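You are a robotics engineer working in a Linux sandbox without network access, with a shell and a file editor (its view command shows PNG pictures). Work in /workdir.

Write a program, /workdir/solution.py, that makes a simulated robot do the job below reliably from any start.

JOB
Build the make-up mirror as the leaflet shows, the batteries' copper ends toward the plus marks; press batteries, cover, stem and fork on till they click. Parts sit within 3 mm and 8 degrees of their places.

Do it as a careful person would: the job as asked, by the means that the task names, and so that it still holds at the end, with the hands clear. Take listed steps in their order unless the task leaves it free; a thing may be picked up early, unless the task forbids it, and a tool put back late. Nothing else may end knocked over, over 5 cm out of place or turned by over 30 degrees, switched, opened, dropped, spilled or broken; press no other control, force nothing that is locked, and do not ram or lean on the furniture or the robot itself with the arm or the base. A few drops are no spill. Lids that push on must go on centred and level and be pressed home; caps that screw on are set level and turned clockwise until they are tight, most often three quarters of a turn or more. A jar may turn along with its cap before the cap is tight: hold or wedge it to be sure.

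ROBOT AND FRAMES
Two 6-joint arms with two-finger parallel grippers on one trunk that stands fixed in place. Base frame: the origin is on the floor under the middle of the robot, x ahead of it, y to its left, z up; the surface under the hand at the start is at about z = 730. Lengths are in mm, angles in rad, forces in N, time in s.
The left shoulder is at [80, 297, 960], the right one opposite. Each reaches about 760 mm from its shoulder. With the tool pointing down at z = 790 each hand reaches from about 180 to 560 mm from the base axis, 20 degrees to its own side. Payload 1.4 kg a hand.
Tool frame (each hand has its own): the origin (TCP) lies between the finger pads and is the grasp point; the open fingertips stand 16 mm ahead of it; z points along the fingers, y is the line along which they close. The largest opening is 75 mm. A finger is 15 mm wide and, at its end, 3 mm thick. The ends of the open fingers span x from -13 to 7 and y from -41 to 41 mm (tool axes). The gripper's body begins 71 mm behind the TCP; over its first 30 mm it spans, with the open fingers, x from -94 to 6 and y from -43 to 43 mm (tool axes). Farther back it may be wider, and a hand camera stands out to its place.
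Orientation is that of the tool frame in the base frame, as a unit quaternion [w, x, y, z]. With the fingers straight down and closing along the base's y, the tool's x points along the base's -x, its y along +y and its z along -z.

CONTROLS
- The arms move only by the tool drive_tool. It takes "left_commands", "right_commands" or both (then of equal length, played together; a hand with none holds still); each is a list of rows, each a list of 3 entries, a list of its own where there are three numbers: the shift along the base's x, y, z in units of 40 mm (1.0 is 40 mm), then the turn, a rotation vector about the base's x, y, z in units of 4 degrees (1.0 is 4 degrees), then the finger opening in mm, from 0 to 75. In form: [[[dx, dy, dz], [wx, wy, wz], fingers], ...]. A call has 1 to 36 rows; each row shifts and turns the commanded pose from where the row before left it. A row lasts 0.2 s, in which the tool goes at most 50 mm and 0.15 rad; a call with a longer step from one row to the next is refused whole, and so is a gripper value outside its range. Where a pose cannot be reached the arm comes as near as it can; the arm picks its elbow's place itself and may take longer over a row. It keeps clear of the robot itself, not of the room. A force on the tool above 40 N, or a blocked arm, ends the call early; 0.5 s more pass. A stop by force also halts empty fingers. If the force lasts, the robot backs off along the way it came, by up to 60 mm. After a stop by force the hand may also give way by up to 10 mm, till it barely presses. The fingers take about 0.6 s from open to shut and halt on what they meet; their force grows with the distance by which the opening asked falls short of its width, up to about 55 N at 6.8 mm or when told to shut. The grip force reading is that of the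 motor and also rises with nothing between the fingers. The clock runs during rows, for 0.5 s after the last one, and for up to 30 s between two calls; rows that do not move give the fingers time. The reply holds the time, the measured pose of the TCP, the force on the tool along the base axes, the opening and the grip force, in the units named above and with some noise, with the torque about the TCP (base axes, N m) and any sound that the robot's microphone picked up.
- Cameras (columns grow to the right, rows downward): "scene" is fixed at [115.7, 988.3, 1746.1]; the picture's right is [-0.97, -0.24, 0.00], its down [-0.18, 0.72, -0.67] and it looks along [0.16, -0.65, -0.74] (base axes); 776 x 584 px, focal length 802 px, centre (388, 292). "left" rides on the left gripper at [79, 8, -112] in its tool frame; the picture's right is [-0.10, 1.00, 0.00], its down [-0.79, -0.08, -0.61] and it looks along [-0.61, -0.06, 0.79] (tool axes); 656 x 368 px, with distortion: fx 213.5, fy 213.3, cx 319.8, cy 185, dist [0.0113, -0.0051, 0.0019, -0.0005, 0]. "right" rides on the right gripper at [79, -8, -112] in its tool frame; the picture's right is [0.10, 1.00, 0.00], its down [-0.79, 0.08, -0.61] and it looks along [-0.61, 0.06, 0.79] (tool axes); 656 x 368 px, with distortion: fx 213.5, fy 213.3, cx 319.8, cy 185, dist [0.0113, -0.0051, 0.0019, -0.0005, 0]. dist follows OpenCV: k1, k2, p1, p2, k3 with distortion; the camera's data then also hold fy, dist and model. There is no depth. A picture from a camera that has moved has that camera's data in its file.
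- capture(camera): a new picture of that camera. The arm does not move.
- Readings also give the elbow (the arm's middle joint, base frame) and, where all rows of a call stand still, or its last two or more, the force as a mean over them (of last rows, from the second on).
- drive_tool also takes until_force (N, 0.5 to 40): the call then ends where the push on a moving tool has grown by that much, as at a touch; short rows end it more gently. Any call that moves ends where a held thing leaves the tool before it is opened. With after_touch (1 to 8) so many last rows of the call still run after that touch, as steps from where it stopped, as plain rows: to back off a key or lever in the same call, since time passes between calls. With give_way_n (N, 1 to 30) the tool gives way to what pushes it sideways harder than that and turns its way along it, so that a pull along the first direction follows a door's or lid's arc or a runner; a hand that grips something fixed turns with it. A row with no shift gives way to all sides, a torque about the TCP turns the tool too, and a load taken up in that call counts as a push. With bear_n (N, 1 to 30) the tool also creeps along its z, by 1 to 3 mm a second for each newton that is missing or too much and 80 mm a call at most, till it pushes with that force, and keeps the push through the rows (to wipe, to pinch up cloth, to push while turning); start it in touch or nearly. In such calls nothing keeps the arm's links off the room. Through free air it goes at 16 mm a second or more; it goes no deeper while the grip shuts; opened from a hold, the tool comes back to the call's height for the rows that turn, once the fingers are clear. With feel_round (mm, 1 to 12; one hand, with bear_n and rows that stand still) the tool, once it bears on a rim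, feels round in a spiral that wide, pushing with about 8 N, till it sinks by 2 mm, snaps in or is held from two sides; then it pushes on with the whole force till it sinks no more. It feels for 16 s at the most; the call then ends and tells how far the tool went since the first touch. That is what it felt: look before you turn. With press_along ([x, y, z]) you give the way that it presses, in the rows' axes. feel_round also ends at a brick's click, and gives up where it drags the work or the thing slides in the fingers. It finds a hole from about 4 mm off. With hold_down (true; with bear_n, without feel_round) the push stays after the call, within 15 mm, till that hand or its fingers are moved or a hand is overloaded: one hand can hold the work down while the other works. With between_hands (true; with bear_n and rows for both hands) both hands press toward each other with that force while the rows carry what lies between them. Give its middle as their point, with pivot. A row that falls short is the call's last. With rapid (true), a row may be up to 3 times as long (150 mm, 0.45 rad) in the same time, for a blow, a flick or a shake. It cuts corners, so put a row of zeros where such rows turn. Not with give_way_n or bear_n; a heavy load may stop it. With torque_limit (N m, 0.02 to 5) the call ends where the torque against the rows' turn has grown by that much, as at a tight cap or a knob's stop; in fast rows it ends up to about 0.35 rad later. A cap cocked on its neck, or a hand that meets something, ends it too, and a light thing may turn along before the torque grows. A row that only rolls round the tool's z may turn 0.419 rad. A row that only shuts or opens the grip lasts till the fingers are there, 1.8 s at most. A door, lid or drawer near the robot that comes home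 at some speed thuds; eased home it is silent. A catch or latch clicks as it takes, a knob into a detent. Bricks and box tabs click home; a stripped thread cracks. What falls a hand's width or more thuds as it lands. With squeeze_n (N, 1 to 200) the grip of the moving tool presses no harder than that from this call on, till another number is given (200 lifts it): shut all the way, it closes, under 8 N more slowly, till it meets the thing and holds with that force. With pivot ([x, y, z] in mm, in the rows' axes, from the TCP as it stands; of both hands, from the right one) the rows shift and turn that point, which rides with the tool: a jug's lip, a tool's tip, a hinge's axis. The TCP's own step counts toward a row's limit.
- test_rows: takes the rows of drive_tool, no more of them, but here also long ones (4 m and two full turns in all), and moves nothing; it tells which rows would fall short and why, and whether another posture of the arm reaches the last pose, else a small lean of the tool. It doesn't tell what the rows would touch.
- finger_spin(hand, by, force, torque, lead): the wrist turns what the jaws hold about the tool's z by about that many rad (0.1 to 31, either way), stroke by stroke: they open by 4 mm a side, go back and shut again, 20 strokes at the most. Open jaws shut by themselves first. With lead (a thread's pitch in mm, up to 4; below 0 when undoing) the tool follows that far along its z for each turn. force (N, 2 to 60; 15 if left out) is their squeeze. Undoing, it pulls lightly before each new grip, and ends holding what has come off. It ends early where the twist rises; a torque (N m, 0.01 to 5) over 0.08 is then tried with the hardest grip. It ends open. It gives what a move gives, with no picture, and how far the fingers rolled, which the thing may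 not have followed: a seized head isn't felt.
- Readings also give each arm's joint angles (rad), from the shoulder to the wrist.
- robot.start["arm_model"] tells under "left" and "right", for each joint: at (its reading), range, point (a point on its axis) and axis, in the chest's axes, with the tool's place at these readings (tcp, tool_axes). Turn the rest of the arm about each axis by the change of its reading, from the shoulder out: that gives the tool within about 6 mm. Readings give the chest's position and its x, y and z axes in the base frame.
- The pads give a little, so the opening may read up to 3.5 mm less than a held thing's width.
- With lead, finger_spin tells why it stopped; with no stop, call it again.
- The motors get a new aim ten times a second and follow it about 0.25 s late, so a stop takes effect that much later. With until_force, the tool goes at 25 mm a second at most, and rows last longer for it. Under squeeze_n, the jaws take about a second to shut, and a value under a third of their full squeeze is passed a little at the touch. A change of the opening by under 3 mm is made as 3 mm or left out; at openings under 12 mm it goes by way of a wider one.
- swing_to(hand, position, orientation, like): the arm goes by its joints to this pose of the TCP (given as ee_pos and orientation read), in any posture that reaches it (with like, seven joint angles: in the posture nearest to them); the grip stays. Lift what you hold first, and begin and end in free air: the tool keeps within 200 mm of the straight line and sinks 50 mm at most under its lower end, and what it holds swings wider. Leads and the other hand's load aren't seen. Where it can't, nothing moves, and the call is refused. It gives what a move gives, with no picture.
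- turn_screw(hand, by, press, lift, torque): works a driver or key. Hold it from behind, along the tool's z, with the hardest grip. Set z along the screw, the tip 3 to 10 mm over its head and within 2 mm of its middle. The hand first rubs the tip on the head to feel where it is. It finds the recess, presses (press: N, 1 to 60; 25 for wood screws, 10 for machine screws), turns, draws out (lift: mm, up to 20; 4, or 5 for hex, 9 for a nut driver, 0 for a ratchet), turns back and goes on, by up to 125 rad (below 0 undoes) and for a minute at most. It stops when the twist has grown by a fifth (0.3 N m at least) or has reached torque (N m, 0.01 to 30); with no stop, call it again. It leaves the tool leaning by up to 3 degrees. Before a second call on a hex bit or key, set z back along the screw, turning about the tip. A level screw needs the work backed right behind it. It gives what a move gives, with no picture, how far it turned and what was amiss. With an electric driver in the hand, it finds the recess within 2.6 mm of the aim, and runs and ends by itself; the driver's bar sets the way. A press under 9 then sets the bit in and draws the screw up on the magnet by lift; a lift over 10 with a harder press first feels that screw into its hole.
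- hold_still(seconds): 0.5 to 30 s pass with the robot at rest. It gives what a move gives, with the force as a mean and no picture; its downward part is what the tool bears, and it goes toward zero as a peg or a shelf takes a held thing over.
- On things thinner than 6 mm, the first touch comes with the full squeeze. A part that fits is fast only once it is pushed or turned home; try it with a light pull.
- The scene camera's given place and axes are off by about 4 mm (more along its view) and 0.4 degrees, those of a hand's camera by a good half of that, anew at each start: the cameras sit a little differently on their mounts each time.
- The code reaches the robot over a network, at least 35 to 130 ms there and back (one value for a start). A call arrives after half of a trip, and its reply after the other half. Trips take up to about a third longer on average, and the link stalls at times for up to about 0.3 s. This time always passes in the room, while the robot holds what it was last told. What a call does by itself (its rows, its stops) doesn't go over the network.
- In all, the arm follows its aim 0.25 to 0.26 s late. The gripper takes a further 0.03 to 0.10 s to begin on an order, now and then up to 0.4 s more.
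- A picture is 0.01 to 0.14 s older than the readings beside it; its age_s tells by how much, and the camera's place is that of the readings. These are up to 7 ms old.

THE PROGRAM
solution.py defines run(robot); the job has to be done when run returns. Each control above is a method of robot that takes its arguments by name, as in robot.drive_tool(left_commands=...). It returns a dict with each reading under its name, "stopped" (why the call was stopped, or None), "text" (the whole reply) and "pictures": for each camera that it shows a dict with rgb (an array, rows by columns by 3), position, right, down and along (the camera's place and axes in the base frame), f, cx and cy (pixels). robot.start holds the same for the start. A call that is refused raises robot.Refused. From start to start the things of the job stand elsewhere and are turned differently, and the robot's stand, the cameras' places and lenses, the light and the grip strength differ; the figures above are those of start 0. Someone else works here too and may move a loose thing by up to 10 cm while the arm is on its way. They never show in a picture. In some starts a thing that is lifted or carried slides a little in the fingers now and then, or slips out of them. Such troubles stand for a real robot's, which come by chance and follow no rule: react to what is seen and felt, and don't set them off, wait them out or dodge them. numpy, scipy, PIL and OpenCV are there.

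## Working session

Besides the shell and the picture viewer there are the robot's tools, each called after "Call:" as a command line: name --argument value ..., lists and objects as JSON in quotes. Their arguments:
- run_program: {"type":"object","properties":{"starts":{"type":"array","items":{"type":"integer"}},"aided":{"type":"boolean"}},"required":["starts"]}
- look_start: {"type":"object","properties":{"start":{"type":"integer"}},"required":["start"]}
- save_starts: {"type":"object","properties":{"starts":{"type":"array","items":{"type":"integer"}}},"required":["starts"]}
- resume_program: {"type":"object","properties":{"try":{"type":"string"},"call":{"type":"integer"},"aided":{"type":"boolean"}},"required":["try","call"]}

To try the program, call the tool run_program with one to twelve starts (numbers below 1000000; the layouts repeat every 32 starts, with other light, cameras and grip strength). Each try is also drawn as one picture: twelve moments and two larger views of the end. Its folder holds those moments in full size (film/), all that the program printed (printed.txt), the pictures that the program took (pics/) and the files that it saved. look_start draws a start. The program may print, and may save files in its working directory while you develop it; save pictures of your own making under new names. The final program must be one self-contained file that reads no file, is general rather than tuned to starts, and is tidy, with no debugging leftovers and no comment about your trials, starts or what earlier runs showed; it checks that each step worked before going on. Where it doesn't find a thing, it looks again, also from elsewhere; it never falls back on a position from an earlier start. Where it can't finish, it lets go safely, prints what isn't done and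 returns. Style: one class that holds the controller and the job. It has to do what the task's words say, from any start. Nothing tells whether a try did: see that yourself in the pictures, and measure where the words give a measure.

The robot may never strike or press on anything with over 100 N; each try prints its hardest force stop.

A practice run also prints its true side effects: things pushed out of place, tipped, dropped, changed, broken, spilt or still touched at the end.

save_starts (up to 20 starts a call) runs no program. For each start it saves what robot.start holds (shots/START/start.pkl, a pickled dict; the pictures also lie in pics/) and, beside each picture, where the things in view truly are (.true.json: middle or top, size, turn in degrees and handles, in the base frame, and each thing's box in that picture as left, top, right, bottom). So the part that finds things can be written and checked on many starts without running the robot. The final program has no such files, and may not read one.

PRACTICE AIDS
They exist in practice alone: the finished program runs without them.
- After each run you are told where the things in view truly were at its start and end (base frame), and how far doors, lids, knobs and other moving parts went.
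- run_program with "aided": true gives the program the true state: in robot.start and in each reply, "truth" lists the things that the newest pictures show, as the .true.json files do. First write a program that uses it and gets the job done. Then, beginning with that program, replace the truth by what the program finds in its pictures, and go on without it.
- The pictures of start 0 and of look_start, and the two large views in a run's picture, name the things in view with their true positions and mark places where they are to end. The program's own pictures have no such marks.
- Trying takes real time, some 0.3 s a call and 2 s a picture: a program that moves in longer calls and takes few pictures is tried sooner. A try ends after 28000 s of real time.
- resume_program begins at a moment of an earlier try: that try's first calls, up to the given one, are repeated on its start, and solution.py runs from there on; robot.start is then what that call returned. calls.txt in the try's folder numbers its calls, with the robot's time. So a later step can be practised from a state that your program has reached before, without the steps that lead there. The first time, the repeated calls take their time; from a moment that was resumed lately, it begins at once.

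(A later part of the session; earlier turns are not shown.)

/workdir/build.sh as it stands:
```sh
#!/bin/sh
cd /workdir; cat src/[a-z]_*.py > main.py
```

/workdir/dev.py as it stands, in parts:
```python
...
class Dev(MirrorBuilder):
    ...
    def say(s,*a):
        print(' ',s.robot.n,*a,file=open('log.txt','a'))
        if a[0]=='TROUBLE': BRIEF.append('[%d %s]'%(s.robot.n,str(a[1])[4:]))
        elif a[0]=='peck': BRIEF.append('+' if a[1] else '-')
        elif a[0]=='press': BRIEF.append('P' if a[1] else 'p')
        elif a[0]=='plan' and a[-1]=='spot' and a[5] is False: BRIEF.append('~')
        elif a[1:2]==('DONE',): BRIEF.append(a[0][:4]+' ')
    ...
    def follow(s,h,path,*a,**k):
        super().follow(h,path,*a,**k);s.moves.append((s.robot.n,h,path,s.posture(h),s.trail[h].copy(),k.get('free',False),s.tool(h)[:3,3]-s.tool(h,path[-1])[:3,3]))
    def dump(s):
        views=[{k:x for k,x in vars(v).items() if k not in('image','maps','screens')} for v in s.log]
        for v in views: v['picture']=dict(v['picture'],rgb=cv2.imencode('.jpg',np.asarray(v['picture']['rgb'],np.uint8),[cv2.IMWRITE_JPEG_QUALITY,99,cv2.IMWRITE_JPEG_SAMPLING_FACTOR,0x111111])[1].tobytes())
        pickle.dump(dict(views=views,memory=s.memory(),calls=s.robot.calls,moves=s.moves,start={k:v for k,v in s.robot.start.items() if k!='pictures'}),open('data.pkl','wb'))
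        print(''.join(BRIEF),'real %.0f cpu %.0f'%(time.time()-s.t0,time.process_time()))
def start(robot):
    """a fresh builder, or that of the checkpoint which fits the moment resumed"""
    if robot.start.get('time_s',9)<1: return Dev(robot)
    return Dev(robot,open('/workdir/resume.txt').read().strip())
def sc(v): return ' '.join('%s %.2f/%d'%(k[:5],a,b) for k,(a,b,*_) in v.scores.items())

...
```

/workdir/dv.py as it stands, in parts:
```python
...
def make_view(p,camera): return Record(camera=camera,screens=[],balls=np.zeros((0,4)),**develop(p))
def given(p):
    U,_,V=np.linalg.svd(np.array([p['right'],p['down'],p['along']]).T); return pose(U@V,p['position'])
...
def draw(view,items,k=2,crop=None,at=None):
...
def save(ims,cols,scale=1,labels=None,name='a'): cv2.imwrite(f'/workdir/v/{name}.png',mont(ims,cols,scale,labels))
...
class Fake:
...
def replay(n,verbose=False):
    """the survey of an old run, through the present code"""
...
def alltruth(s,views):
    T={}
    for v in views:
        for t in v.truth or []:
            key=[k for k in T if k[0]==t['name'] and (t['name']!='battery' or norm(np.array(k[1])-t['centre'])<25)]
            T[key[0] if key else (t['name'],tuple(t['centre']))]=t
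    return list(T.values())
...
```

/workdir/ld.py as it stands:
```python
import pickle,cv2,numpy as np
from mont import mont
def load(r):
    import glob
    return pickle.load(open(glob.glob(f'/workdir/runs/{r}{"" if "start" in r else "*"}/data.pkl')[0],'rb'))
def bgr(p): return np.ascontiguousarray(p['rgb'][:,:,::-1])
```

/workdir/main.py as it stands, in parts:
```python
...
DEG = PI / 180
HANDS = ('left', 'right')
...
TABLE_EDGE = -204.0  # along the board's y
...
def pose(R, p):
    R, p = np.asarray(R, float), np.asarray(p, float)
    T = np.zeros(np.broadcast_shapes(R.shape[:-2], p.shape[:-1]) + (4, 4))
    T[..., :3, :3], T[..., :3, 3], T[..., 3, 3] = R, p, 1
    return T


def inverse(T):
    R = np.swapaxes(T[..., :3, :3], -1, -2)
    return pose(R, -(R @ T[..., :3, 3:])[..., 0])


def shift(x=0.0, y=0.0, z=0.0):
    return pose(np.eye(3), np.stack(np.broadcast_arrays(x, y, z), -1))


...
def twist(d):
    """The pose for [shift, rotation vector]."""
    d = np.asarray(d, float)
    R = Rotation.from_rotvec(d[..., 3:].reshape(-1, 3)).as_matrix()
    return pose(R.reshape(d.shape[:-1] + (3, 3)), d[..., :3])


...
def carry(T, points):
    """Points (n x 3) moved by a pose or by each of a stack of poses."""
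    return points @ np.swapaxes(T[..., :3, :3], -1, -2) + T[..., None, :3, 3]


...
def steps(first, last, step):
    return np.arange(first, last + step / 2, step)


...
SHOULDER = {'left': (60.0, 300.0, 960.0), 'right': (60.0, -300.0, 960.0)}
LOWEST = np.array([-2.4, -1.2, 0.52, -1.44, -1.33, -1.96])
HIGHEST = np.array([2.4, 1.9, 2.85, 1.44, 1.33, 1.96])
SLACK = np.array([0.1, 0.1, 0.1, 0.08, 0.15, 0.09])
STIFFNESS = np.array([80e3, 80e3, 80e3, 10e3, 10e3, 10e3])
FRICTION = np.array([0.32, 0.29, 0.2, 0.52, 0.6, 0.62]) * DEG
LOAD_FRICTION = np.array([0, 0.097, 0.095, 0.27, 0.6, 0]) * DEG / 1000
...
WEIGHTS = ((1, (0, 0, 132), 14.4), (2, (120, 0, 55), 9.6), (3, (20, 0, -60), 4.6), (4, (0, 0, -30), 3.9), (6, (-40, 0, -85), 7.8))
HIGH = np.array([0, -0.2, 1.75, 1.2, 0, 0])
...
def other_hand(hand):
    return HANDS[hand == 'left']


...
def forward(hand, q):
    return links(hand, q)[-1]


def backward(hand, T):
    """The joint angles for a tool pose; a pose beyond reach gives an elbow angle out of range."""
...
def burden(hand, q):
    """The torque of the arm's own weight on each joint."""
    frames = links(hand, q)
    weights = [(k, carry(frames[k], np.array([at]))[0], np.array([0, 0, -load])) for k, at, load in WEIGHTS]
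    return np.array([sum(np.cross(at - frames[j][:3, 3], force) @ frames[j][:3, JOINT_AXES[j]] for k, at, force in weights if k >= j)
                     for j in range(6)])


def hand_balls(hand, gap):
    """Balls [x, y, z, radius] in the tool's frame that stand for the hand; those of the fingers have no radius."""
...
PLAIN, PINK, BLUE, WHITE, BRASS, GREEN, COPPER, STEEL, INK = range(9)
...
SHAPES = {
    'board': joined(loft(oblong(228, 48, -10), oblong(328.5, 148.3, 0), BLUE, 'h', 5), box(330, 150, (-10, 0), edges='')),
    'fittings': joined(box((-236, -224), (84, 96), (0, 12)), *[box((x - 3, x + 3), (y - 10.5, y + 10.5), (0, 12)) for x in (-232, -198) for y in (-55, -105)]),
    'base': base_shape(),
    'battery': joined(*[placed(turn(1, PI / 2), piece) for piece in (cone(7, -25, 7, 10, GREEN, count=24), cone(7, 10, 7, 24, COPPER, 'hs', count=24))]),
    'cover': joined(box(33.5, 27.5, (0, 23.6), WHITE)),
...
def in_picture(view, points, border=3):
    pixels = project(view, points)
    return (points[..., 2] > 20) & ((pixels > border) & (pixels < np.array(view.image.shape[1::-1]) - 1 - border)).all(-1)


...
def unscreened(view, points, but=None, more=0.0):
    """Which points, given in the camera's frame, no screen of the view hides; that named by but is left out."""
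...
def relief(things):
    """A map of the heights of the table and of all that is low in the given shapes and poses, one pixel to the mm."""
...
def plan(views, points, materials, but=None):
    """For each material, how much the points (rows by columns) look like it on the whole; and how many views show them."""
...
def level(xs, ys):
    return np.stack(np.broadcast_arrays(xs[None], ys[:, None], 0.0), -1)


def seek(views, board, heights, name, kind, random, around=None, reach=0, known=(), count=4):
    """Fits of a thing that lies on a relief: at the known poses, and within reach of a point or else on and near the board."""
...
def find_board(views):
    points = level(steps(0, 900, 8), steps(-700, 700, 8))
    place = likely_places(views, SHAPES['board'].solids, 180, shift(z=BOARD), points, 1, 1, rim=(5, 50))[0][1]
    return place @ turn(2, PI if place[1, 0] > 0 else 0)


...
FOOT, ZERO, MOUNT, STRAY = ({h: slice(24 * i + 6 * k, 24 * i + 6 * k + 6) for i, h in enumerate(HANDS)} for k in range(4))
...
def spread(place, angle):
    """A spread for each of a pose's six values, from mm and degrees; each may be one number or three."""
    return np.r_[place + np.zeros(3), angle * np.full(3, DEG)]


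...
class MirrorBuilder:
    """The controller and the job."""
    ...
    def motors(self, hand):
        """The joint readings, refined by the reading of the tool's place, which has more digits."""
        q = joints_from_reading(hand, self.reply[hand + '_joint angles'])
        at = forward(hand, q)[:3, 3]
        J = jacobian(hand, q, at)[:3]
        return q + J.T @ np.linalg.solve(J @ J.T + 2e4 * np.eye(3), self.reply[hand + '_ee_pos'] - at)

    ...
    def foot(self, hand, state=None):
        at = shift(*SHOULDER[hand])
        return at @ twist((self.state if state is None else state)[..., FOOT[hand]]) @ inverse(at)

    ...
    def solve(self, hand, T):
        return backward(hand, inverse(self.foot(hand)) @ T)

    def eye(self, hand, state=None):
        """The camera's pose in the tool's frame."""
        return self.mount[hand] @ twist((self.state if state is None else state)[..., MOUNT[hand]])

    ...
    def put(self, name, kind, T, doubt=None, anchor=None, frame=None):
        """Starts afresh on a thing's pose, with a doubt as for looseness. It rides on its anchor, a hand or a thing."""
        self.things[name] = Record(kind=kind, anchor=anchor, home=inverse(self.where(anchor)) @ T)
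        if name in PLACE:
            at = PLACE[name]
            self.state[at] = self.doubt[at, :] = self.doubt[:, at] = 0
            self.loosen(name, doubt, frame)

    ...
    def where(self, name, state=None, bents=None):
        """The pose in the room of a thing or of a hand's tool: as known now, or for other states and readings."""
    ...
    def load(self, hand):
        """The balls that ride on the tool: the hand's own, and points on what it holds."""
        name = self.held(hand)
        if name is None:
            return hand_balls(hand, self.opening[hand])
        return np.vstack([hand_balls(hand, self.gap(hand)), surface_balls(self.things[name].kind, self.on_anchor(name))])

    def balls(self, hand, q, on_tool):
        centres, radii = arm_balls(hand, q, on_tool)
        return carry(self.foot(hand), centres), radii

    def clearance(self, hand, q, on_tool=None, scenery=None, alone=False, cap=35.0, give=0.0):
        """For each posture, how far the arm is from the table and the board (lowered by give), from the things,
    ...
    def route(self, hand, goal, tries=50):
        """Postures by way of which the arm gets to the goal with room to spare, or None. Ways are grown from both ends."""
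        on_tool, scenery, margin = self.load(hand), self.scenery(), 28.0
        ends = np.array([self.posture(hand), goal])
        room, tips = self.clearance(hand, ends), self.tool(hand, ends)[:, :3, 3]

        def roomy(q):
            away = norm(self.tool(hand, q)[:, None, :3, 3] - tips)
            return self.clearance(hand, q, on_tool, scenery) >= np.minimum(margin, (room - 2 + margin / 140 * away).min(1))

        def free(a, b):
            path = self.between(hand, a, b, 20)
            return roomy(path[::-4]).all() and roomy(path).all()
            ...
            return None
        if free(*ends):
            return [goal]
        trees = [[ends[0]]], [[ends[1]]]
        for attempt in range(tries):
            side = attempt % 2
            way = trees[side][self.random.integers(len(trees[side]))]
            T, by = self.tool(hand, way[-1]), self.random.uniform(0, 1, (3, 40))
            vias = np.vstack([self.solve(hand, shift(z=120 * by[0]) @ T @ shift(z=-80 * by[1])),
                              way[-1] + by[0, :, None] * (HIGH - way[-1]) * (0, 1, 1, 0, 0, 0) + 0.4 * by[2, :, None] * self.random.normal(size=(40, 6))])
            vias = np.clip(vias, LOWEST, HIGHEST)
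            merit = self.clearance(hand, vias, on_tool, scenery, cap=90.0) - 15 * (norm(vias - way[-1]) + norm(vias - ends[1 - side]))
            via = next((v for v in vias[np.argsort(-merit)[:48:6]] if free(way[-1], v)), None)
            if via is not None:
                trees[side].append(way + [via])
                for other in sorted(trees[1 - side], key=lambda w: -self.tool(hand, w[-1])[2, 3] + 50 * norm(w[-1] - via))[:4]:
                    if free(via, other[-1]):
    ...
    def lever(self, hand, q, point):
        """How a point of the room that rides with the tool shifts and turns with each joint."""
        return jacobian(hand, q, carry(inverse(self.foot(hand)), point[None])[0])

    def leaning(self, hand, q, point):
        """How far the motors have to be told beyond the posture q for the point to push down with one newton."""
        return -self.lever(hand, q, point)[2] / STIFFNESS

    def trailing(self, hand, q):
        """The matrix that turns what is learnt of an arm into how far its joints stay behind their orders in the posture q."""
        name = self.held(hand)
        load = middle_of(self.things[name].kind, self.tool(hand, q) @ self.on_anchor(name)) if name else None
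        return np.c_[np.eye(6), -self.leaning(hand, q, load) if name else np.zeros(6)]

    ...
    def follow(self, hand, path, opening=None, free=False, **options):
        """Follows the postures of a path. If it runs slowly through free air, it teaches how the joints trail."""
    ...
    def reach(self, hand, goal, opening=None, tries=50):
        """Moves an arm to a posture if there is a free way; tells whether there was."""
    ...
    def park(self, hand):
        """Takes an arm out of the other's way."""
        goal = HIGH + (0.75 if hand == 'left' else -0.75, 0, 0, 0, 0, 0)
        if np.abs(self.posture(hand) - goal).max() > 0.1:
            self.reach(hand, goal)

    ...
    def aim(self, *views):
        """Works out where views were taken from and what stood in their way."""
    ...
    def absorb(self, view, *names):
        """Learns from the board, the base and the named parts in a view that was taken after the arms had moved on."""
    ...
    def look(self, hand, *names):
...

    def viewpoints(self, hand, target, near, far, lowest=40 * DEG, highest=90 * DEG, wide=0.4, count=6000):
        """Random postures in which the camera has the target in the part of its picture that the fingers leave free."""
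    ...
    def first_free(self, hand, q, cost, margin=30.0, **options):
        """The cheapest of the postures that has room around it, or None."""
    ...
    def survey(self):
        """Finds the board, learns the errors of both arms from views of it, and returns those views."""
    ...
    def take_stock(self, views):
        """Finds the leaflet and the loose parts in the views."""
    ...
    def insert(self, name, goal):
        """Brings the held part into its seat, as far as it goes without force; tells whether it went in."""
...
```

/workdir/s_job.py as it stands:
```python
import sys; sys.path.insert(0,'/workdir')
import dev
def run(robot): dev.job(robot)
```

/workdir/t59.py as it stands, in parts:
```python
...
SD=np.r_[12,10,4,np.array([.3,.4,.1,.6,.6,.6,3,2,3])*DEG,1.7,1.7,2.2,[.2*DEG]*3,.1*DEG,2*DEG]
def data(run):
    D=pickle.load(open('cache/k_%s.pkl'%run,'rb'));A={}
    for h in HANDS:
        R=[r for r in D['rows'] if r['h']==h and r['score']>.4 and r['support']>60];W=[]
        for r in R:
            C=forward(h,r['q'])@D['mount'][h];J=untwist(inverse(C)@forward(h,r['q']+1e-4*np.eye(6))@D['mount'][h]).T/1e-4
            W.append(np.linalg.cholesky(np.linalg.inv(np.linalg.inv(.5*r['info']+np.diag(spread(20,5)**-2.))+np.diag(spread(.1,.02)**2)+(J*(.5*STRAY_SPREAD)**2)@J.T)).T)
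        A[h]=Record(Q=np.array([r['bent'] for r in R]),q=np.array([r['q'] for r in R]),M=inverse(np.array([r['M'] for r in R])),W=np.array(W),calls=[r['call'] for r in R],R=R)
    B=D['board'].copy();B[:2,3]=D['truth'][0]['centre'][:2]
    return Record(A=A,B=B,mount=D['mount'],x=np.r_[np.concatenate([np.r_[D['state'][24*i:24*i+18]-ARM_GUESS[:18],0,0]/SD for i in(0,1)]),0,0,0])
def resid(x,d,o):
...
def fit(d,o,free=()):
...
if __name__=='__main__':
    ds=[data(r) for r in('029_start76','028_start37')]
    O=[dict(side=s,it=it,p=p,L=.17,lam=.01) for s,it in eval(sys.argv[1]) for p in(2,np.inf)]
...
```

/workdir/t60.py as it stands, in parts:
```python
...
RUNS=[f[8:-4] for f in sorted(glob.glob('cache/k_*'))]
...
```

```bash
cd /workdir && python - <<'EOF'
import pickle
d=pickle.load(open('shots/0/start.pkl','rb'))
m=d['arm_model']['left'];print([j['range'] for j in (m['joints'] if isinstance(m,dict) and 'joints' in m else m)])
EOF
grep -n "self.foot\|leeway\|ZERO\|STRAY\[\|SAG\|GIVE\|SLACK\|self.solve\|self.lever" src/*.py | grep -v "self.solve" | cut -c1-150; cat > t63.py <<'EOF'
from t59 import *
import t60
for run in t60.RUNS[1:2]+t60.RUNS[3:5]+t60.RUNS[6:]:
    d=data(run);c,x=fit(d,t60.o)
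    for i in(0,1): p=x[20*i:20*i+20]*SD;print(run[-2:],i,(p[:6]+ARM_GUESS[:6])/spread(1,1),p[6:12]/DEG)
for n in range(32):
    s=pickle.load(open(f'cache/s{n}.pkl','rb'));print(n+32,[int(s.state[FOOT[h]][0]) for h in HANDS],'x%d'%s.where('base')[0,3],end='; ')
EOF
python t63.py
```

```text
src/a_geo.py:90:SLACK = np.array([0.1, 0.1, 0.1, 0.08, 0.15, 0.09])
src/a_geo.py:94:GIVE = np.array([0.5, 0.06, 0.02, 0.015, 0.065, 0.04])
src/a_geo.py:95:SAG = np.array([0, 0.03, 0.01, 0.29, 0.42, 0]) * DEG / 1000
src/a_geo.py:142:def leeway(q):
src/d_motion.py:5:FOOT, ZERO, MOUNT, STRAY = ({h: slice(24 * i + 6 * k, 24 * i + 6 * k + 6) for i, h in enumerate(HANDS)} for k in range(4))
src/d_motion.py:87:        return q + SAG * burden(hand, q) - GIVE * lag
src/d_motion.py:91:        return self.bent(hand) + self.state[ZERO[hand]] + self.state[STRAY[hand]]
src/d_motion.py:99:        return self.foot(hand) @ forward(hand, self.posture(hand) if q is None else q)
src/d_motion.py:102:        return backward(hand, inverse(self.foot(hand)) @ T)
src/d_motion.py:141:            q = (bents[name] if bents else self.bent(name)) + state[..., ZERO[name]] + state[..., STRAY[name]]
src/d_motion.py:142:            return self.foot(name, state) @ forward(name, q)
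src/d_motion.py:176:        return carry(self.foot(hand), centres), radii
src/d_motion.py:260:            goal = self.order[hand] if goal is None else np.clip(goal, LOWEST - SLACK, HIGHEST + SLACK)
src/d_motion.py:286:        return jacobian(hand, q, carry(inverse(self.foot(hand)), point[None])[0])
src/d_motion.py:290:        return -self.lever(hand, q, point)[2] / STIFFNESS
src/d_motion.py:301:        friction = (FRICTION + LOAD_FRICTION * np.abs(torques)) * (1 + GIVE) * heading
src/d_motion.py:302:        return q - self.state[ZERO[hand]] - self.state[STRAY[hand]] - SAG * torques + friction + self.trailing(hand, q) @ self.tra
src/d_motion.py:341:            J = np.kron(np.eye(2), frame[:3, :3].T) @ self.lever(hand, q, now[:3, 3]) / spread(within, 2)[:, None]
src/e_look.py:24:            centres, radii = self.balls(other, view.bents[other] + self.state[ZERO[other]], hand_balls(other, 0))
src/e_look.py:67:            at, moved = STRAY[hand], norm(view.bents[hand] - self.last_seen_at[hand])
src/e_look.py:91:        ok = leeway(q) > 0.05
src/f_plan.py:10:        """A cost for tool poses, by their tilt and by the joints' leeway there, when lifted and when drawn back."""
src/g_hand.py:11:        return q[max(np.flatnonzero((leeway(q) > -0.04) & (room > min(room[0] - 1, 15))), default=0)]
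src/g_hand.py:124:        J = self.lever(hand, q, self.where(name)[:3, 3])[:3]
src/g_hand.py:175:            room = self.clearance(hand, goal[None] + self.state[ZERO[hand]], hand_balls(hand, 0), stand, give=500)[0]
src/g_hand.py:176:            if self.heard_click or room < -10 or (goal < LOWEST - SLACK).any() or (goal > HIGHEST + SLACK).any():
33 0 [ 1.2  1.7 -1.1  0.2 -1.2 -0. ] [-0.3  0.7 -0.2  0.4  0.7  2.1]
33 1 [ 7.1  3.6 -1.5  0.1 -0.9 -0. ] [-0.2  0.5 -0.1  2.3 -0.5  2.5]
35 0 [ 3.1 -4.7  0.7  0.1 -1.2  0. ] [ 0.6  0.6  0.6  0.5  0.3 -0.8]
35 1 [-7.6 -3.2  1.4 -0.2 -0.3  0. ] [ 1.3 -0.1 -0.3 -2.6 -1.6 -0.2]
32 0 [-4.2  0.2  1.4  0.  -0.3  0. ] [ 0.   0.  -0.2 -0.9  0.2  0.4]
32 1 [ 5.9  1.7  0.7 -0.2 -1.1 -0. ] [-0.2  0.6  0.3  0.9  0.7  2.6]
36 0 [ 8.7 -1.9 -0.7 -0.  -0.7 -0. ] [-0.6  0.3  0.   1.9  1.9 -2.1]
36 1 [ 3.9 -3.  -0.6  0.  -0.9 -0. ] [-0.3  0.5  0.1  0.9  0.5 -5.9]
37 0 [-10.6   0.1  -1.2  -0.2  -1.2   0. ] [ 0.1  0.3  0.2 -2.6  0.   0.9]
37 1 [-5.3 -2.1 -0.5 -0.3 -1.4 -0. ] [-0.3  0.7 -0.1 -1.4  1.8  1.9]
73 0 [ 2.1 -0.3 -0.9  0.  -0.7 -0. ] [ 0.1  0.5 -0.5  1.2  0.3  0.6]
73 1 [-1.2  1.9  0.5 -0.1 -1.   0. ] [ 0.3  0.2  0.6 -1.3 -0.2  4.3]
76 0 [-12.4   3.4   2.4   0.1  -0.4   0. ] [ 0.5  0.  -0.2 -3.  -2.4 -1.7]
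76 1 [22.8  3.3 -6.4 -0.3 -0.7  0. ] [ 0.2  0.2 -0.5  6.1 -1.3  1.7]
32 [-3, 4] x422; 33 [0, 6] x448; 34 [3, 8] x370; 35 [6, -10] x412; 36 [3, 3] x481; 37 [-7, -2] x493; 38 [7, 5] x519; 39 [-9, -1] x479; 40 [-6, 0] x448; 41 [3, -3] x420; 42 [7, -7] x465; 43 [-5, 8] x388; 44 [-8, 18] x544; 45 [-3, -2] x458; 46 [-6, 1] x417; 47 [9, 2] x467; 48 [-7, -3] x503; 49 [-3, 8] x412; 50 [-6, 5] x513; 51 [-1, -3] x491; 52 [5, -6] x576; 53 [14, 0] x496; 54 [-3, 7] x412; 55 [-5, 3] x399; 56 [-10, -17] x525; 57 [-2, 16] x484; 58 [-5, 4] x544; 59 [2, 0] x383; 60 [3, -4] x460; 61 [5, -3] x395; 62 [-13, 6] x410; 63 [-8, 6] x445; Traceback (most recent call last):
  File "<stdin>", line 3, in <module>
TypeError: string indices must be integers, not 'str'
```

```bash
cd /workdir && cp -r src old/src_029 && cp main.py old/main_029.py && python - <<'EOF'
import pickle
d=pickle.load(open('shots/0/start.pkl','rb'))
m=d['arm_model']['left'];print({k:v for k,v in m.items() if 'range' in k} or str(m)[:900])
EOF
./ed <<'EOF'
@@ a_geo
[[[[ GIVE = np.array ... WEIGHTS = 
GIVE = np.array([0.06, 0.038, 0.022, 0.21, 0.15, 0]) * DEG / 1000
PLAY = np.array([0.19, 0.09, 0.11, 0.145, 0.19, 0.065]) * DEG
PLAY_TORQUE = np.array([400, 600, 600, 170, 220, 60])
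MOST_WARP = 0.15
]]]]
<<<<
def jacobian(hand, q, point):
====
def warp(hand, q, foot):
    """The change of the joints that goes with a small twist of the arm's foot; that of a stretched arm is limited."""
    at = shift(*SHOULDER[hand])
    by = (backward(hand, at @ twist(foot / 1000) @ inverse(at) @ forward(hand, q)) - q) * 1000
    return by * MOST_WARP / np.maximum(np.abs(by).max(-1, keepdims=True), MOST_WARP)


def flex(torques):
    """How far the motors run ahead of their joints under these torques."""
    return GIVE * torques + PLAY * np.tanh(torques / PLAY_TORQUE)


def jacobian(hand, q, point):
>>>>
@@ d_motion
[[[[ STRAY_SPREAD = np ... # What keeps each arm
STRAY_SPREAD = np.array([0.08, 0.06, 0.06, 0.11, 0.1, 0.1]) * DEG
ARM_GUESS = np.r_[0, 0, 0, 0, -0.9 * DEG, 0, 0, 0.3 * DEG, np.zeros(16)]
ARM_ROOT = np.diag(np.r_[3, 4, 2, np.array([0.25, 0.4, 0.1, 2.2, 0.4, 0.5, 2.8, 1.6, 2.8]) * DEG, 1.7, 1.7, 2.2, [0.2 * DEG] * 3, STRAY_SPREAD])
ARM_ROOT[[0, 2, 5, 6], [9, 9, 6, 5]] = 9.5, -1.8, -2.2 * DEG, 0.5 * DEG

]]]]
[[[[     def bent(self, hand): ...     def eye(self
    def bent(self, hand):
        """The motors' angles with what the joints give beyond them."""
        q = self.motors(hand)
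        return q - flex(STIFFNESS * (self.order[hand] - q) - burden(hand, q))

    def misreading(self, hand, bent, state=None):
        """How far the joints truly stand beyond such readings."""
        state = self.state if state is None else state
        return warp(hand, bent, state[..., FOOT[hand]]) + state[..., ZERO[hand]] + state[..., STRAY[hand]]

    def posture(self, hand, bent=None, state=None):
        """The true angles of the joints: now, or for other readings and states."""
        bent = self.bent(hand) if bent is None else bent
        return bent + self.misreading(hand, bent, state)

    def reading(self, hand, q, rounds=8):
        """What the joints read in the true postures q."""
        bent = q
        for _ in range(rounds):
            bent = q - self.misreading(hand, np.clip(bent, LOWEST - SLACK, HIGHEST + SLACK))
        return bent

    def leeway(self, hand, q):
        """How far the nearest joint is from its limit, in truth or as read; negative beyond it."""
        room = leeway(q)
        near = (room > -0.1) & (room < 0.3)
        if near.any():
            room[near] = np.minimum(room[near], leeway(self.reading(hand, q[near], 2)))
        return room

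    def tool(self, hand):
        return forward(hand, self.posture(hand))

]]]]
<<<<
            q = (bents[name] if bents else self.bent(name)) + state[..., ZERO[name]] + state[..., STRAY[name]]
            return self.foot(name, state) @ forward(name, q)
====
            return forward(name, self.posture(name, bents and bents[name], state))
>>>>
[[[[     def balls(self, hand ...     def clearance(
]]]]
[[[[     def lever(self ...     def leaning(
]]]]
[[[[         friction = (FRICTION + LOAD ...     def follow(
        lag = (FRICTION + LOAD_FRICTION * np.abs(torques)) * heading + self.trailing(hand, q) @ self.trail[hand]
        return self.reading(hand, q) + flex(STIFFNESS * lag - torques) + lag

]]]]
@@ e_look
<<<<
self.balls(other, view.bents[other] + self.state[ZERO[other]], hand_balls(other, 0))
====
self.balls(other, self.posture(other, view.bents[other]), hand_balls(other, 0))
>>>>
<<<<
        ok = leeway(q) > 0.05
====
        ok = self.leeway(hand, q) > 0.05
>>>>
@@ g_hand
<<<<
(leeway(q) > -0.04)
====
(self.leeway(hand, q) > -0.04)
>>>>
<<<<
goal[None] + self.state[ZERO[hand]]
====
goal[None]
>>>>
@@ f_plan
<<<<
room = leeway(self.solve(
====
room = self.leeway(hand, self.solve(
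>>>>
EOF
sed -i 's/self\.solve(/backward(/g; s/self\.lever(/jacobian(/g; s/self\.balls(/arm_balls(/g; s/self\.tool(hand, /forward(hand, /g' src/*.py; sed -i 's/s\.tool(h,path\[-1\])/forward(h,path[-1])/' dev.py; ./build.sh; grep -n "self.tool([a-z_]*, \|self.foot" main.py
```

```text
{'range': [[-2.58309, 3.01942], [-1.53589, 2.05949], [0.0, 0.0], [0.03491, 3.05433], [-1.53589, 1.53589], [0.03491, 3.10669], [-2.05949, 2.05949]]}
```

```bash
cd /workdir
cat > solution.py <<'EOF'
import sys;sys.path.insert(0,'/workdir')
from dev import *
def run(robot):
    s=start(robot)
    try:
        s.take_stock(s.survey())
        for h in HANDS:
            s.park(other_hand(h))
            for e in (55,48,42,37,33,29,45,35,30,50,40,32):
                q,_=s.viewpoints(h,s.where('base')[:3,3],170,330,25*DEG,count=40000)
                g=s.first_free(h,q,np.abs(s.reading(h,q)[:,2]-e*DEG)+.1*s.random.uniform(size=len(q)))
                if g is not None and s.reach(h,g,0,12):
                    T=s.tool(h);v=s.look(h);s.say(h,int(s.motors(h)[2]/DEG),s.tool(h)[:3,3]-T[:3,3],sc(v),(s.posture(h)-g)/DEG)
    except Exception: traceback.print_exc()
    s.dump()
EOF
```

```text
(no output)
```

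Call:
run_program --starts '[56,57,44]' --aided true

```text
start 56: the program ran to its end; ended at 204 s after 86 calls; force stops 0; side effects: none; picture: runs/030_start56/film.png
truly, at the start (base frame, mm): earring dish middle [422.0, -402.0, 752.0], turned 10.0 degrees; round mirror middle [579.0, -325.0, 799.0], turned -92.0 degrees; battery middle [462.0, 44.0, 747.0], turned 39.0 degrees; battery middle [526.0, 102.0, 747.0], turned -132.0 degrees; battery cover middle [441.0, 216.0, 752.0], turned 32.0 degrees; mirror stem middle [331.0, -160.0, 749.0], turned -168.0 degrees; mirror fork middle [674.0, 132.0, 744.0], turned -65.0 degrees; blue work board middle [501.0, -97.0, 766.0], turned -92.0 degrees; mirror base middle [521.0, -98.0, 758.0], turned -92.0 degrees
truly, at the end (base frame, mm): earring dish middle [422.0, -402.0, 752.0], turned 10.0 degrees; round mirror middle [579.0, -325.0, 799.0], turned -92.0 degrees; battery middle [462.0, 44.0, 747.0], turned 39.0 degrees; battery middle [526.0, 102.0, 747.0], turned -132.0 degrees; battery cover middle [441.0, 216.0, 752.0], turned 32.0 degrees; mirror stem middle [331.0, -160.0, 749.0], turned -168.0 degrees; mirror fork middle [674.0, 132.0, 744.0], turned -65.0 degrees; mirror base middle [521.0, -98.0, 758.0], turned -92.0 degrees; blue work board middle [501.0, -97.0, 766.0], turned -92.0 degrees
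 real 323 cpu 24

start 57: the program ran to its end; ended at 189 s after 86 calls; force stops 0; side effects: none; picture: runs/030_start57/film.png
truly, at the start (base frame, mm): earring dish middle [319.0, -212.0, 748.0], turned 141.0 degrees; round mirror middle [564.0, -169.0, 799.0], turned -87.0 degrees; battery middle [343.0, 323.0, 747.0], turned -39.0 degrees; battery middle [644.0, 281.0, 737.0], turned -140.0 degrees; battery cover middle [302.0, 121.0, 750.0], turned -160.0 degrees; mirror stem middle [645.0, -119.0, 749.0], turned -1.0 degrees; mirror fork middle [612.0, 191.0, 749.0], turned -178.0 degrees; mirror base middle [487.0, 52.0, 758.0], turned -87.0 degrees; blue work board middle [467.0, 51.0, 766.0], turned -87.0 degrees
truly, at the end (base frame, mm): earring dish middle [319.0, -212.0, 748.0], turned 141.0 degrees; round mirror middle [564.0, -169.0, 799.0], turned -87.0 degrees; battery middle [644.0, 281.0, 737.0], turned -140.0 degrees; battery cover middle [302.0, 121.0, 750.0], turned -160.0 degrees; mirror stem middle [645.0, -119.0, 749.0], turned -1.0 degrees; mirror fork middle [612.0, 191.0, 749.0], turned -178.0 degrees; mirror base middle [487.0, 52.0, 758.0], turned -87.0 degrees; blue work board middle [467.0, 51.0, 766.0], turned -87.0 degrees
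 real 300 cpu 25

start 44: the program ran to its end; ended at 196 s after 86 calls; force stops 0; side effects: none; picture: runs/030_start44/film.png
truly, at the start (base frame, mm): earring dish middle [401.0, -348.0, 752.0], turned -70.0 degrees; round mirror middle [621.0, -259.0, 799.0], turned -87.0 degrees; battery middle [357.0, -3.0, 742.0], turned -148.0 degrees; battery middle [383.0, 107.0, 747.0], turned -164.0 degrees; battery cover middle [451.0, 273.0, 752.0], turned -108.0 degrees; mirror stem middle [556.0, -233.0, 754.0], turned 102.0 degrees; mirror fork middle [575.0, 210.0, 751.0], turned -67.0 degrees
truly, at the end (base frame, mm): earring dish middle [401.0, -348.0, 752.0], turned -70.0 degrees; round mirror middle [621.0, -259.0, 799.0], turned -87.0 degrees; battery middle [357.0, -3.0, 742.0], turned -148.0 degrees; battery middle [383.0, 107.0, 747.0], turned -164.0 degrees; battery cover middle [451.0, 273.0, 752.0], turned -108.0 degrees; mirror stem middle [556.0, -233.0, 754.0], turned 102.0 degrees; mirror fork middle [575.0, 210.0, 751.0], turned -67.0 degrees; mirror base middle [544.0, -38.0, 758.0], turned -87.0 degrees; blue work board middle [524.0, -39.0, 766.0], turned -87.0 degrees; make-up mirror leaflet middle [875.0, 0.0, 863.0], turned -96.0 degrees
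 real 315 cpu 24
```

```bash
cd /workdir && cut -c1-120 runs/030_start56/log.txt | tail -24; export OMP_NUM_THREADS=1 OPENBLAS_NUM_THREADS=1; (python t54.py 030_start56 030_start57 & python t54.py 030_start44; wait); sed -i "s/('029_start76','028_start37')/('030_start56','030_start57','030_start44')/; s/ARM_GUESS\[:18\],0,0\]\/SD/ARM_GUESS[:18]+D['state'][24*i+5]*(np.eye(18)[6]-np.eye(18)[5]),0,-D['state'][24*i+5]]\/SD/" t59.py;  (python t59.py "[('read',1),('raw',1),('raw',3)]" & python t59.py "[('true',1),('true',3)]"; wait)
```

```text
  39 left 55 [ 0.  -0.4  0.1] board 0.69/113 base 0.60/544 [-0.2  0.2  0.3 -0.3  0.1  0.2]
  41 left 47 [ 0.5 -1.6 -0.6] board 0.66/103 base 0.49/599 [-0.2  0.2 -0.8  0.1  0.3  0.1]
  43 left 41 [ 0.9 -1.1 -0.9] board 0.73/131 base 0.54/498 [-0.1  0.7 -1.2  0.5  0.2  0.1]
  45 left 35 [ 1.1  2.4 -2.3] board 0.70/108 base 0.45/638 [ 0.   0.7 -0.2 -0.3  0.2 -0.3]
  47 left 32 [ 1.1  1.2 -1.5] board 0.74/151 base 0.51/553 [ 0.2  0.  -0.2  0.1 -0.2 -0.2]
  49 left 34 [-0.  -0.3  0.7] board 0.67/100 base 0.55/564 [-0.   0.1  1.6 -0.1  0.4 -0.1]
  51 left 45 [ 0.5  0.2 -0.2] board 0.72/106 base 0.42/620 [-0.2 -0.1  0.9 -0.4  0.3  0.2]
  53 left 34 [0.4 1.  0. ] board 0.62/122 base 0.46/482 [-0.2  0.2  0.1 -0.6 -0.2  0.2]
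  55 left 31 [-0.8 -1.2 -0.2] board 0.55/117 base 0.63/443 [-0.3 -0.7 -1.   0.7 -0.1  0. ]
  57 left 50 [0.5 0.7 0. ] board 0.53/188 base 0.37/386 [ 0.  -0.1  1.  -0.5  0.3  0.1]
  59 left 40 [ 0.1 -0.6 -0.7] board 0.68/88 base 0.53/570 [-0.1 -0.3  1.2 -0.9 -0.   0.1]
  61 left 34 [-0.4 -0.3  0.1] board 0.62/107 base 0.58/526 [ 0.  -0.6  1.4 -0.3 -0.3 -0.2]
  64 right 54 [ 0.6 -1.2 -0.3] board 0.79/104 base 0.54/504 [-0.2  0.2  0.6 -0.4  0.2  0.4]
  66 right 47 [ 0.  -0.7  0.4] board 0.75/105 base 0.61/420 [-0.   0.5 -0.4  0.3 -0.1  0.2]
  68 right 41 [-0.2 -0.3  0. ] board 0.75/117 base 0.59/404 [-0.1  0.4 -0.3  0.5  0.1  0. ]
  70 right 36 [-0.4 -0.4 -1.7] board 0.69/177 base 0.49/468 [-0.2  0.3  0.2 -0.9  0.1  0.2]
  72 right 32 [ 0.8 -0.8  1.9] board 0.82/78 base 0.61/451 [-0.1  1.3 -2.2  0.4  0.1  0.1]
  74 right 32 [0.3 0.7 0.5] board 0.77/94 base 0.55/750 [ 0.1 -0.1 -0.6 -0.1  0.2  0.1]
  76 right 45 [-0.1 -0.9 -0.5] board 0.46/54 base 0.42/410 [-0.2  0.6  1.1  0.2  0.4  0. ]
  78 right 36 [-0.4  0.8  0. ] board 0.72/82 base 0.54/639 [-0.3  0.3  2.1 -1.   0.1 -0.2]
  80 right 32 [ 0.6 -0.1  0.1] board 0.82/88 base 0.63/530 [-0.2  0.4 -0.5 -0.4  0.3  0.1]
  82 right 48 [ 0.6 -0.3  0.8] board 0.77/104 base 0.61/418 [ 0.1  0.8 -0.9  0.5 -0.1  0.1]
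  84 right 38 [-1.1 -0.1 -0.9] board 0.74/127 base 0.57/693 [-0.2  0.8 -0.8  0.4  0.1  0.2]
  86 right 31 [-0.8  0.1  0.5] board 0.66/164 base 0.61/534 [-0.1  0.7 -0.7  0.9  0.2 -0.3]
030_start56 38 [0.42 0.51 0.57] ([501.0, -97.0, 766.0], -92.0) [502.93 -99.56 740.  ]
030_start44 38 [0.57 0.6  0.62] ([524.0, -39.0, 766.0], -87.0) [524.1  -43.75 740.  ]
030_start57 38 [0.36 0.43 0.52] ([467.0, 51.0, 766.0], -87.0) [463.07  46.87 740.  ]
{'side': 'read', 'it': 1, 'p': 2, 'L': 0.17, 'lam': 0.01} [(100, [0.183, 0.007], array([-0.8,  1.3])), (72, [0.205, 0.014], array([ 0.9, -1. ])), (86, [0.189, 0.008], array([ 2.4, -0.8]))]
{'side': 'read', 'it': 1, 'p': inf, 'L': 0.17, 'lam': 0.01} [(98, [0.146, 0.008], array([-0.8,  1.3])), (73, [0.17, 0.014], array([ 0.9, -1. ])), (87, [0.151, 0.011], array([ 2.5, -0.8]))]
{'side': 'raw', 'it': 1, 'p': 2, 'L': 0.17, 'lam': 0.01} [(84, [0.186, 0.008], array([-0.8,  1.3])), (68, [0.193, 0.012], array([ 1.1, -0.9])), (80, [0.188, 0.006], array([ 2.5, -0.8]))]
{'side': 'raw', 'it': 1, 'p': inf, 'L': 0.17, 'lam': 0.01} [(81, [0.148, 0.009], array([-0.8,  1.3])), (68, [0.162, 0.011], array([ 1.1, -0.9])), (81, [0.15, 0.01], array([ 2.5, -0.7]))]
{'side': 'true', 'it': 1, 'p': 2, 'L': 0.17, 'lam': 0.01} [(111, [0.181, -0.002], array([-0.8,  1.2])), (75, [0.199, 0.019], array([-0.6, -0.9])), (136, [0.19, 0.015], array([ 3.5, -0.8]))]
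{'side': 'raw', 'it': 3, 'p': 2, 'L': 0.17, 'lam': 0.01} [(99, [0.185, 0.017], array([-0.8,  1.3])), (71, [0.197, 0.034], array([ 0. , -0.9])), (98, [0.195, 0.036], array([ 3.9, -0.8]))]
{'side': 'raw', 'it': 3, 'p': inf, 'L': 0.17, 'lam': 0.01} [(96, [0.145, 0.01], array([-0.8,  1.3])), (71, [0.165, 0.034], array([ 0., -1.])), (101, [0.151, 0.037], array([ 3.6, -0.8]))]
{'side': 'true', 'it': 1, 'p': inf, 'L': 0.17, 'lam': 0.01} [(111, [0.146, 0.001], array([-0.8,  1.3])), (75, [0.166, 0.019], array([-0.6, -1. ])), (142, [0.15, 0.016], array([ 3.2, -0.8]))]
{'side': 'true', 'it': 3, 'p': 2, 'L': 0.17, 'lam': 0.01} [(90, [0.19, 0.021], array([-0.8,  1.3])), (73, [0.196, 0.022], array([-0.1, -1.1])), (90, [0.197, 0.022], array([ 2.4, -0.8]))]
{'side': 'true', 'it': 3, 'p': inf, 'L': 0.17, 'lam': 0.01} [(88, [0.15, 0.022], array([-0.8,  1.3])), (72, [0.164, 0.032], array([-0.1, -1.1])), (101, [0.159, 0.03], array([ 2.5, -0.8]))]
```

```bash
cd /workdir && cp s_job.py solution.py; cat top.py; cat > t64.py <<'EOF'
from dv import *
import sys
n=int(sys.argv[1]);name=sys.argv[2];s,views=replay(n);s.take_stock(views);print(s.lost)
p=[np.array(t['centre']) for t in alltruth(s,views) if name in t['name']][0];print(p,name in s.things and s.where(name)[:3,3])
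board=s.where('board')
for f in seek(views,board,relief([(SHAPES['board'],board)]),name,name,s.random): print(f.pose[:3,3],'%.2f %d %.2f'%(f.score,f.support,f.merit))
ok=[v for v in views if in_picture(v,carry(inverse(v.camera),p[None]))[0]]
save([draw(v,[],2,(260,200),p) for v in ok],5,1,[str(unscreened(v,carry(inverse(v.camera),p[None]),name)[0]) for v in ok])
EOF
export OMP_NUM_THREADS=1 OPENBLAS_NUM_THREADS=1; python t64.py 26 dish; ls runs/029_start90 runs/029_start90/pics | head -30; cut -c1-150 runs/029_start90/log.txt | tail
```

```text
from dv import *
import sys
def top(s,label=''):
    im=np.full((520,750,3),255,np.uint8);px=lambda p:np.rint(np.c_[375-p[:,1]*.62,510-p[:,0]*.62]).astype(np.int32)
    for n,(sh,T) in s.scenery().items():
        for so in sh.solids: cv2.polylines(im,[cv2.convexHull(px(carry(T,so.corners)))],True,{COPPER:(0,0,255),GREEN:(0,160,0),BRASS:(0,130,200)}.get(so.material,(90,90,90)),1)
    for h in HANDS:
        c=px(np.array([SHOULDER[h]]))[0];cv2.circle(im,tuple(map(int,c)),5,(0,0,0),-1);cv2.circle(im,tuple(map(int,c)),int(570*.62),(255,150,150),1)
    cv2.putText(im,label,(5,20),0,.7,(0,0,255),2);return im
if __name__=='__main__':
    save([top(pickle.load(open(f'cache/s{n}.pkl','rb')),n) for n in sys.argv[1:]],2)
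set()
runs/029_start90:
calls.txt
ck_101.pkl
ck_109.pkl
ck_127.pkl
ck_157.pkl
ck_187.pkl
ck_37.pkl
ck_45.pkl
ck_62.pkl
ck_71.pkl
ck_79.pkl
ck_87.pkl
film
film.png
log.txt
pics
printed.txt
solution.py

runs/029_start90/pics:
000_left.json
000_left.png
000_right.json
000_right.png
000_scene.json
000_scene.png
001_left.json
001_left.png
002_right.json
  98 press True 2 12N[-0.1  0.2 -5.3]
  101 second battery DONE  t=183
  101 plan cover l w55 tilt 1 0 cost 0.4 seat
  120 peck True t3(-0.1 -0.4 24.2) (0.3 -0.8 5.7) (0.2 0.3 2.6)
  124 press True 3 17N[ 0.1  1.4 -0.9]
  127 cover DONE  t=231
  157 spot dish False False
  157 TROUBLE the dish was not found
  187 spot dish False False
  187 TROUBLE the dish was not foundTraceback (most recent call last):
  File "/workdir/t64.py", line 4, in <module>
    p=[np.array(t['centre']) for t in alltruth(s,views) if name in t['name']][0];print(p,name in s.things and s.where(name)[:3,3])
                                      ~~~~~~~~^^^^^^^^^
  File "/workdir/dv.py", line 48, in alltruth
    for t in v.truth or []:
             ^^^^^^^
AttributeError: 'types.SimpleNamespace' object has no attribute 'truth'
```

View /workdir/v/a.png

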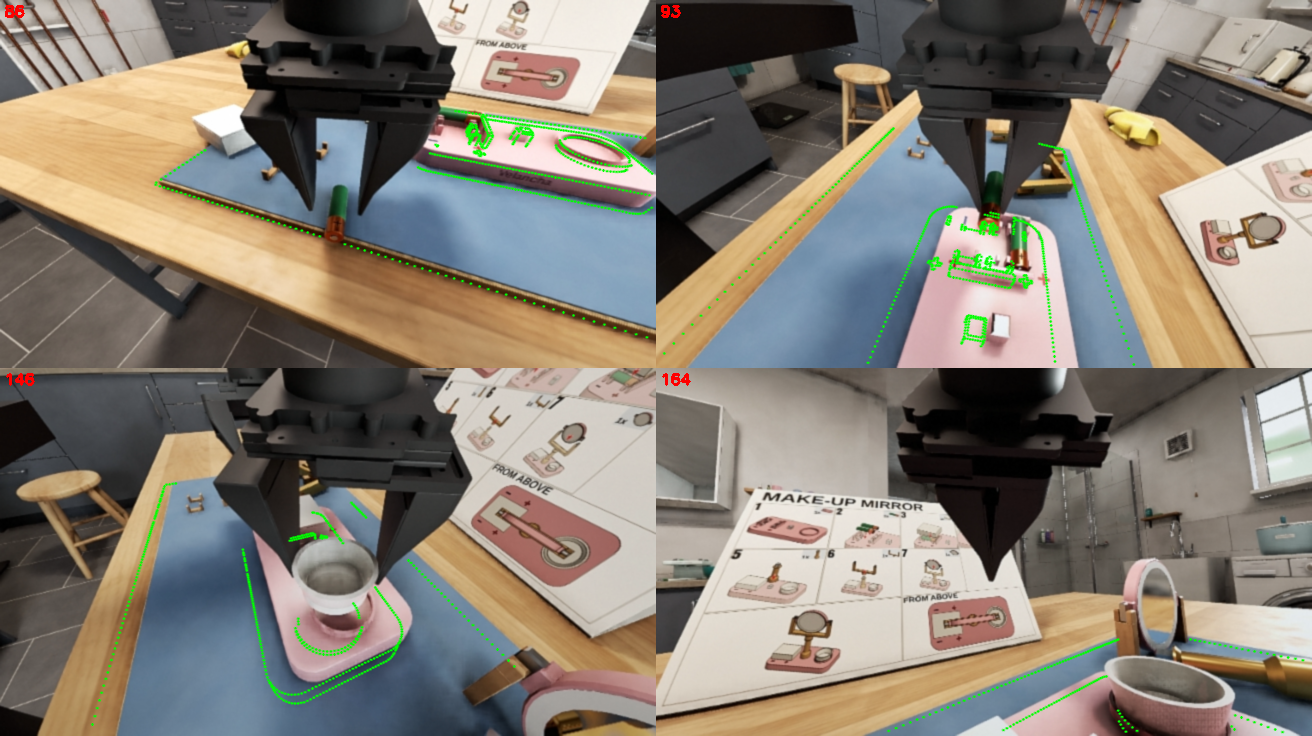

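```bash
cd /workdir && ls runs/029_start90/pics | wc -l; cat runs/029_start90/pics/005_*.json | head -c 600; cat >> dv.py <<'EOF'

def from_pics(run,count=16):
    """the survey of a run, rebuilt from its pictures alone"""
    fs=[f for f in sorted(glob.glob(f'/workdir/runs/{run}/pics/*.png')) if '/000_' not in f][:count+2];P=[]
    for f in fs: p=json.load(open(f[:-4]+'.json'));p=p.get('camera',p) if isinstance(p.get('camera'),dict) else p;p['rgb']=cv2.imread(f)[...,::-1];p['hand']=f.split('_')[-1][:-4];P.append(p)
    s=MirrorBuilder(Fake(dict(start=pickle.load(open('/workdir/shots/0/start.pkl','rb')),views=[dict(hand=p['hand'],picture=p) for p in P])));s.robot=None
    s.mount=pickle.load(open('/workdir/cache/k_030_start56.pkl','rb'))['mount'];views=[]
    for p in P[2:]:
        v=make_view(p,None);h=v.hand=p['hand'];o=other_hand(h);v.gaps={h:0,o:0};v.scores={};q=backward(h,given(p)@inverse(s.mount[h]))
        v.bents={h:q+flex(burden(h,q)),o:HIGH+(.75 if o=='left' else -.75,0,0,0,0,0)};views.append(v)
    s.aim(*views[:2]);s.put('unknown','unknown',np.eye(4));s.put('board','board',find_board(views[:2]),spread((25,25,0),(0,0,6)))
    for v in views[:2]: s.absorb(v)
    board=s.where('board')
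    s.put('base','base',board@shift(0,20),spread((1.5,1.5,0),(0,0,.5)),'board');s.put('fittings','fittings',board,anchor='board')
    s.put('rack','rack',board@shift(225,85),anchor='board');s.put('mirror','mirror',board@shift(225,85,59),spread(1,1.5),'board')
    for v in views[2:]: s.absorb(v)
    return s,views
EOF
cat > t64.py <<'EOF'
from dv import *
import sys
name=sys.argv[2];s,views=from_pics(sys.argv[1]);s.take_stock(views);print(s.lost)
p=np.array(eval(sys.argv[3]),float);print(p,name in s.things and s.where(name)[:3,3],s.where('leaflet')[:3,3])
board=s.where('board')
for f in seek(views,board,relief([(SHAPES['board'],board)]),name,name,s.random): print(f.pose[:3,3],'%.2f %d %.2f'%(f.score,f.support,f.merit))
ok=[v for v in views if in_picture(v,carry(inverse(v.camera),p[None]))[0]]
pts=carry(board,level(steps(-480,480,4),steps(TABLE_EDGE,330,4))+(0,0,10));w,c=plan(views,pts,[WHITE],name)
g=lambda m:cv2.resize(np.uint8(np.clip(m,0,1)*255)[::-1,:,None].repeat(3,2),(260,200))
save([draw(v,[],2,(260,200),p) for v in ok]+[g(w[0]),g(c/2)],5,1,[str(unscreened(v,carry(inverse(v.camera),p[None]),name)[0]) for v in ok]+['white','count'])
EOF
export OMP_NUM_THREADS=1 OPENBLAS_NUM_THREADS=1; python t64.py 029_start90 dish 676,-139,748
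```

```text
158
{'dish'}
[ 676. -139.  748.] False [899.04  95.09 730.89]
[750.34 223.81 729.85] 0.12 216 0.24
[794.64 100.57 730.14] 0.12 220 0.24
[771.82 164.06 729.46] 0.12 222 0.24
[ 676.46 -138.93  739.71] 0.71 27 0.43cat: 'runs/029_start90/pics/005_*.json': No such file or directory
```

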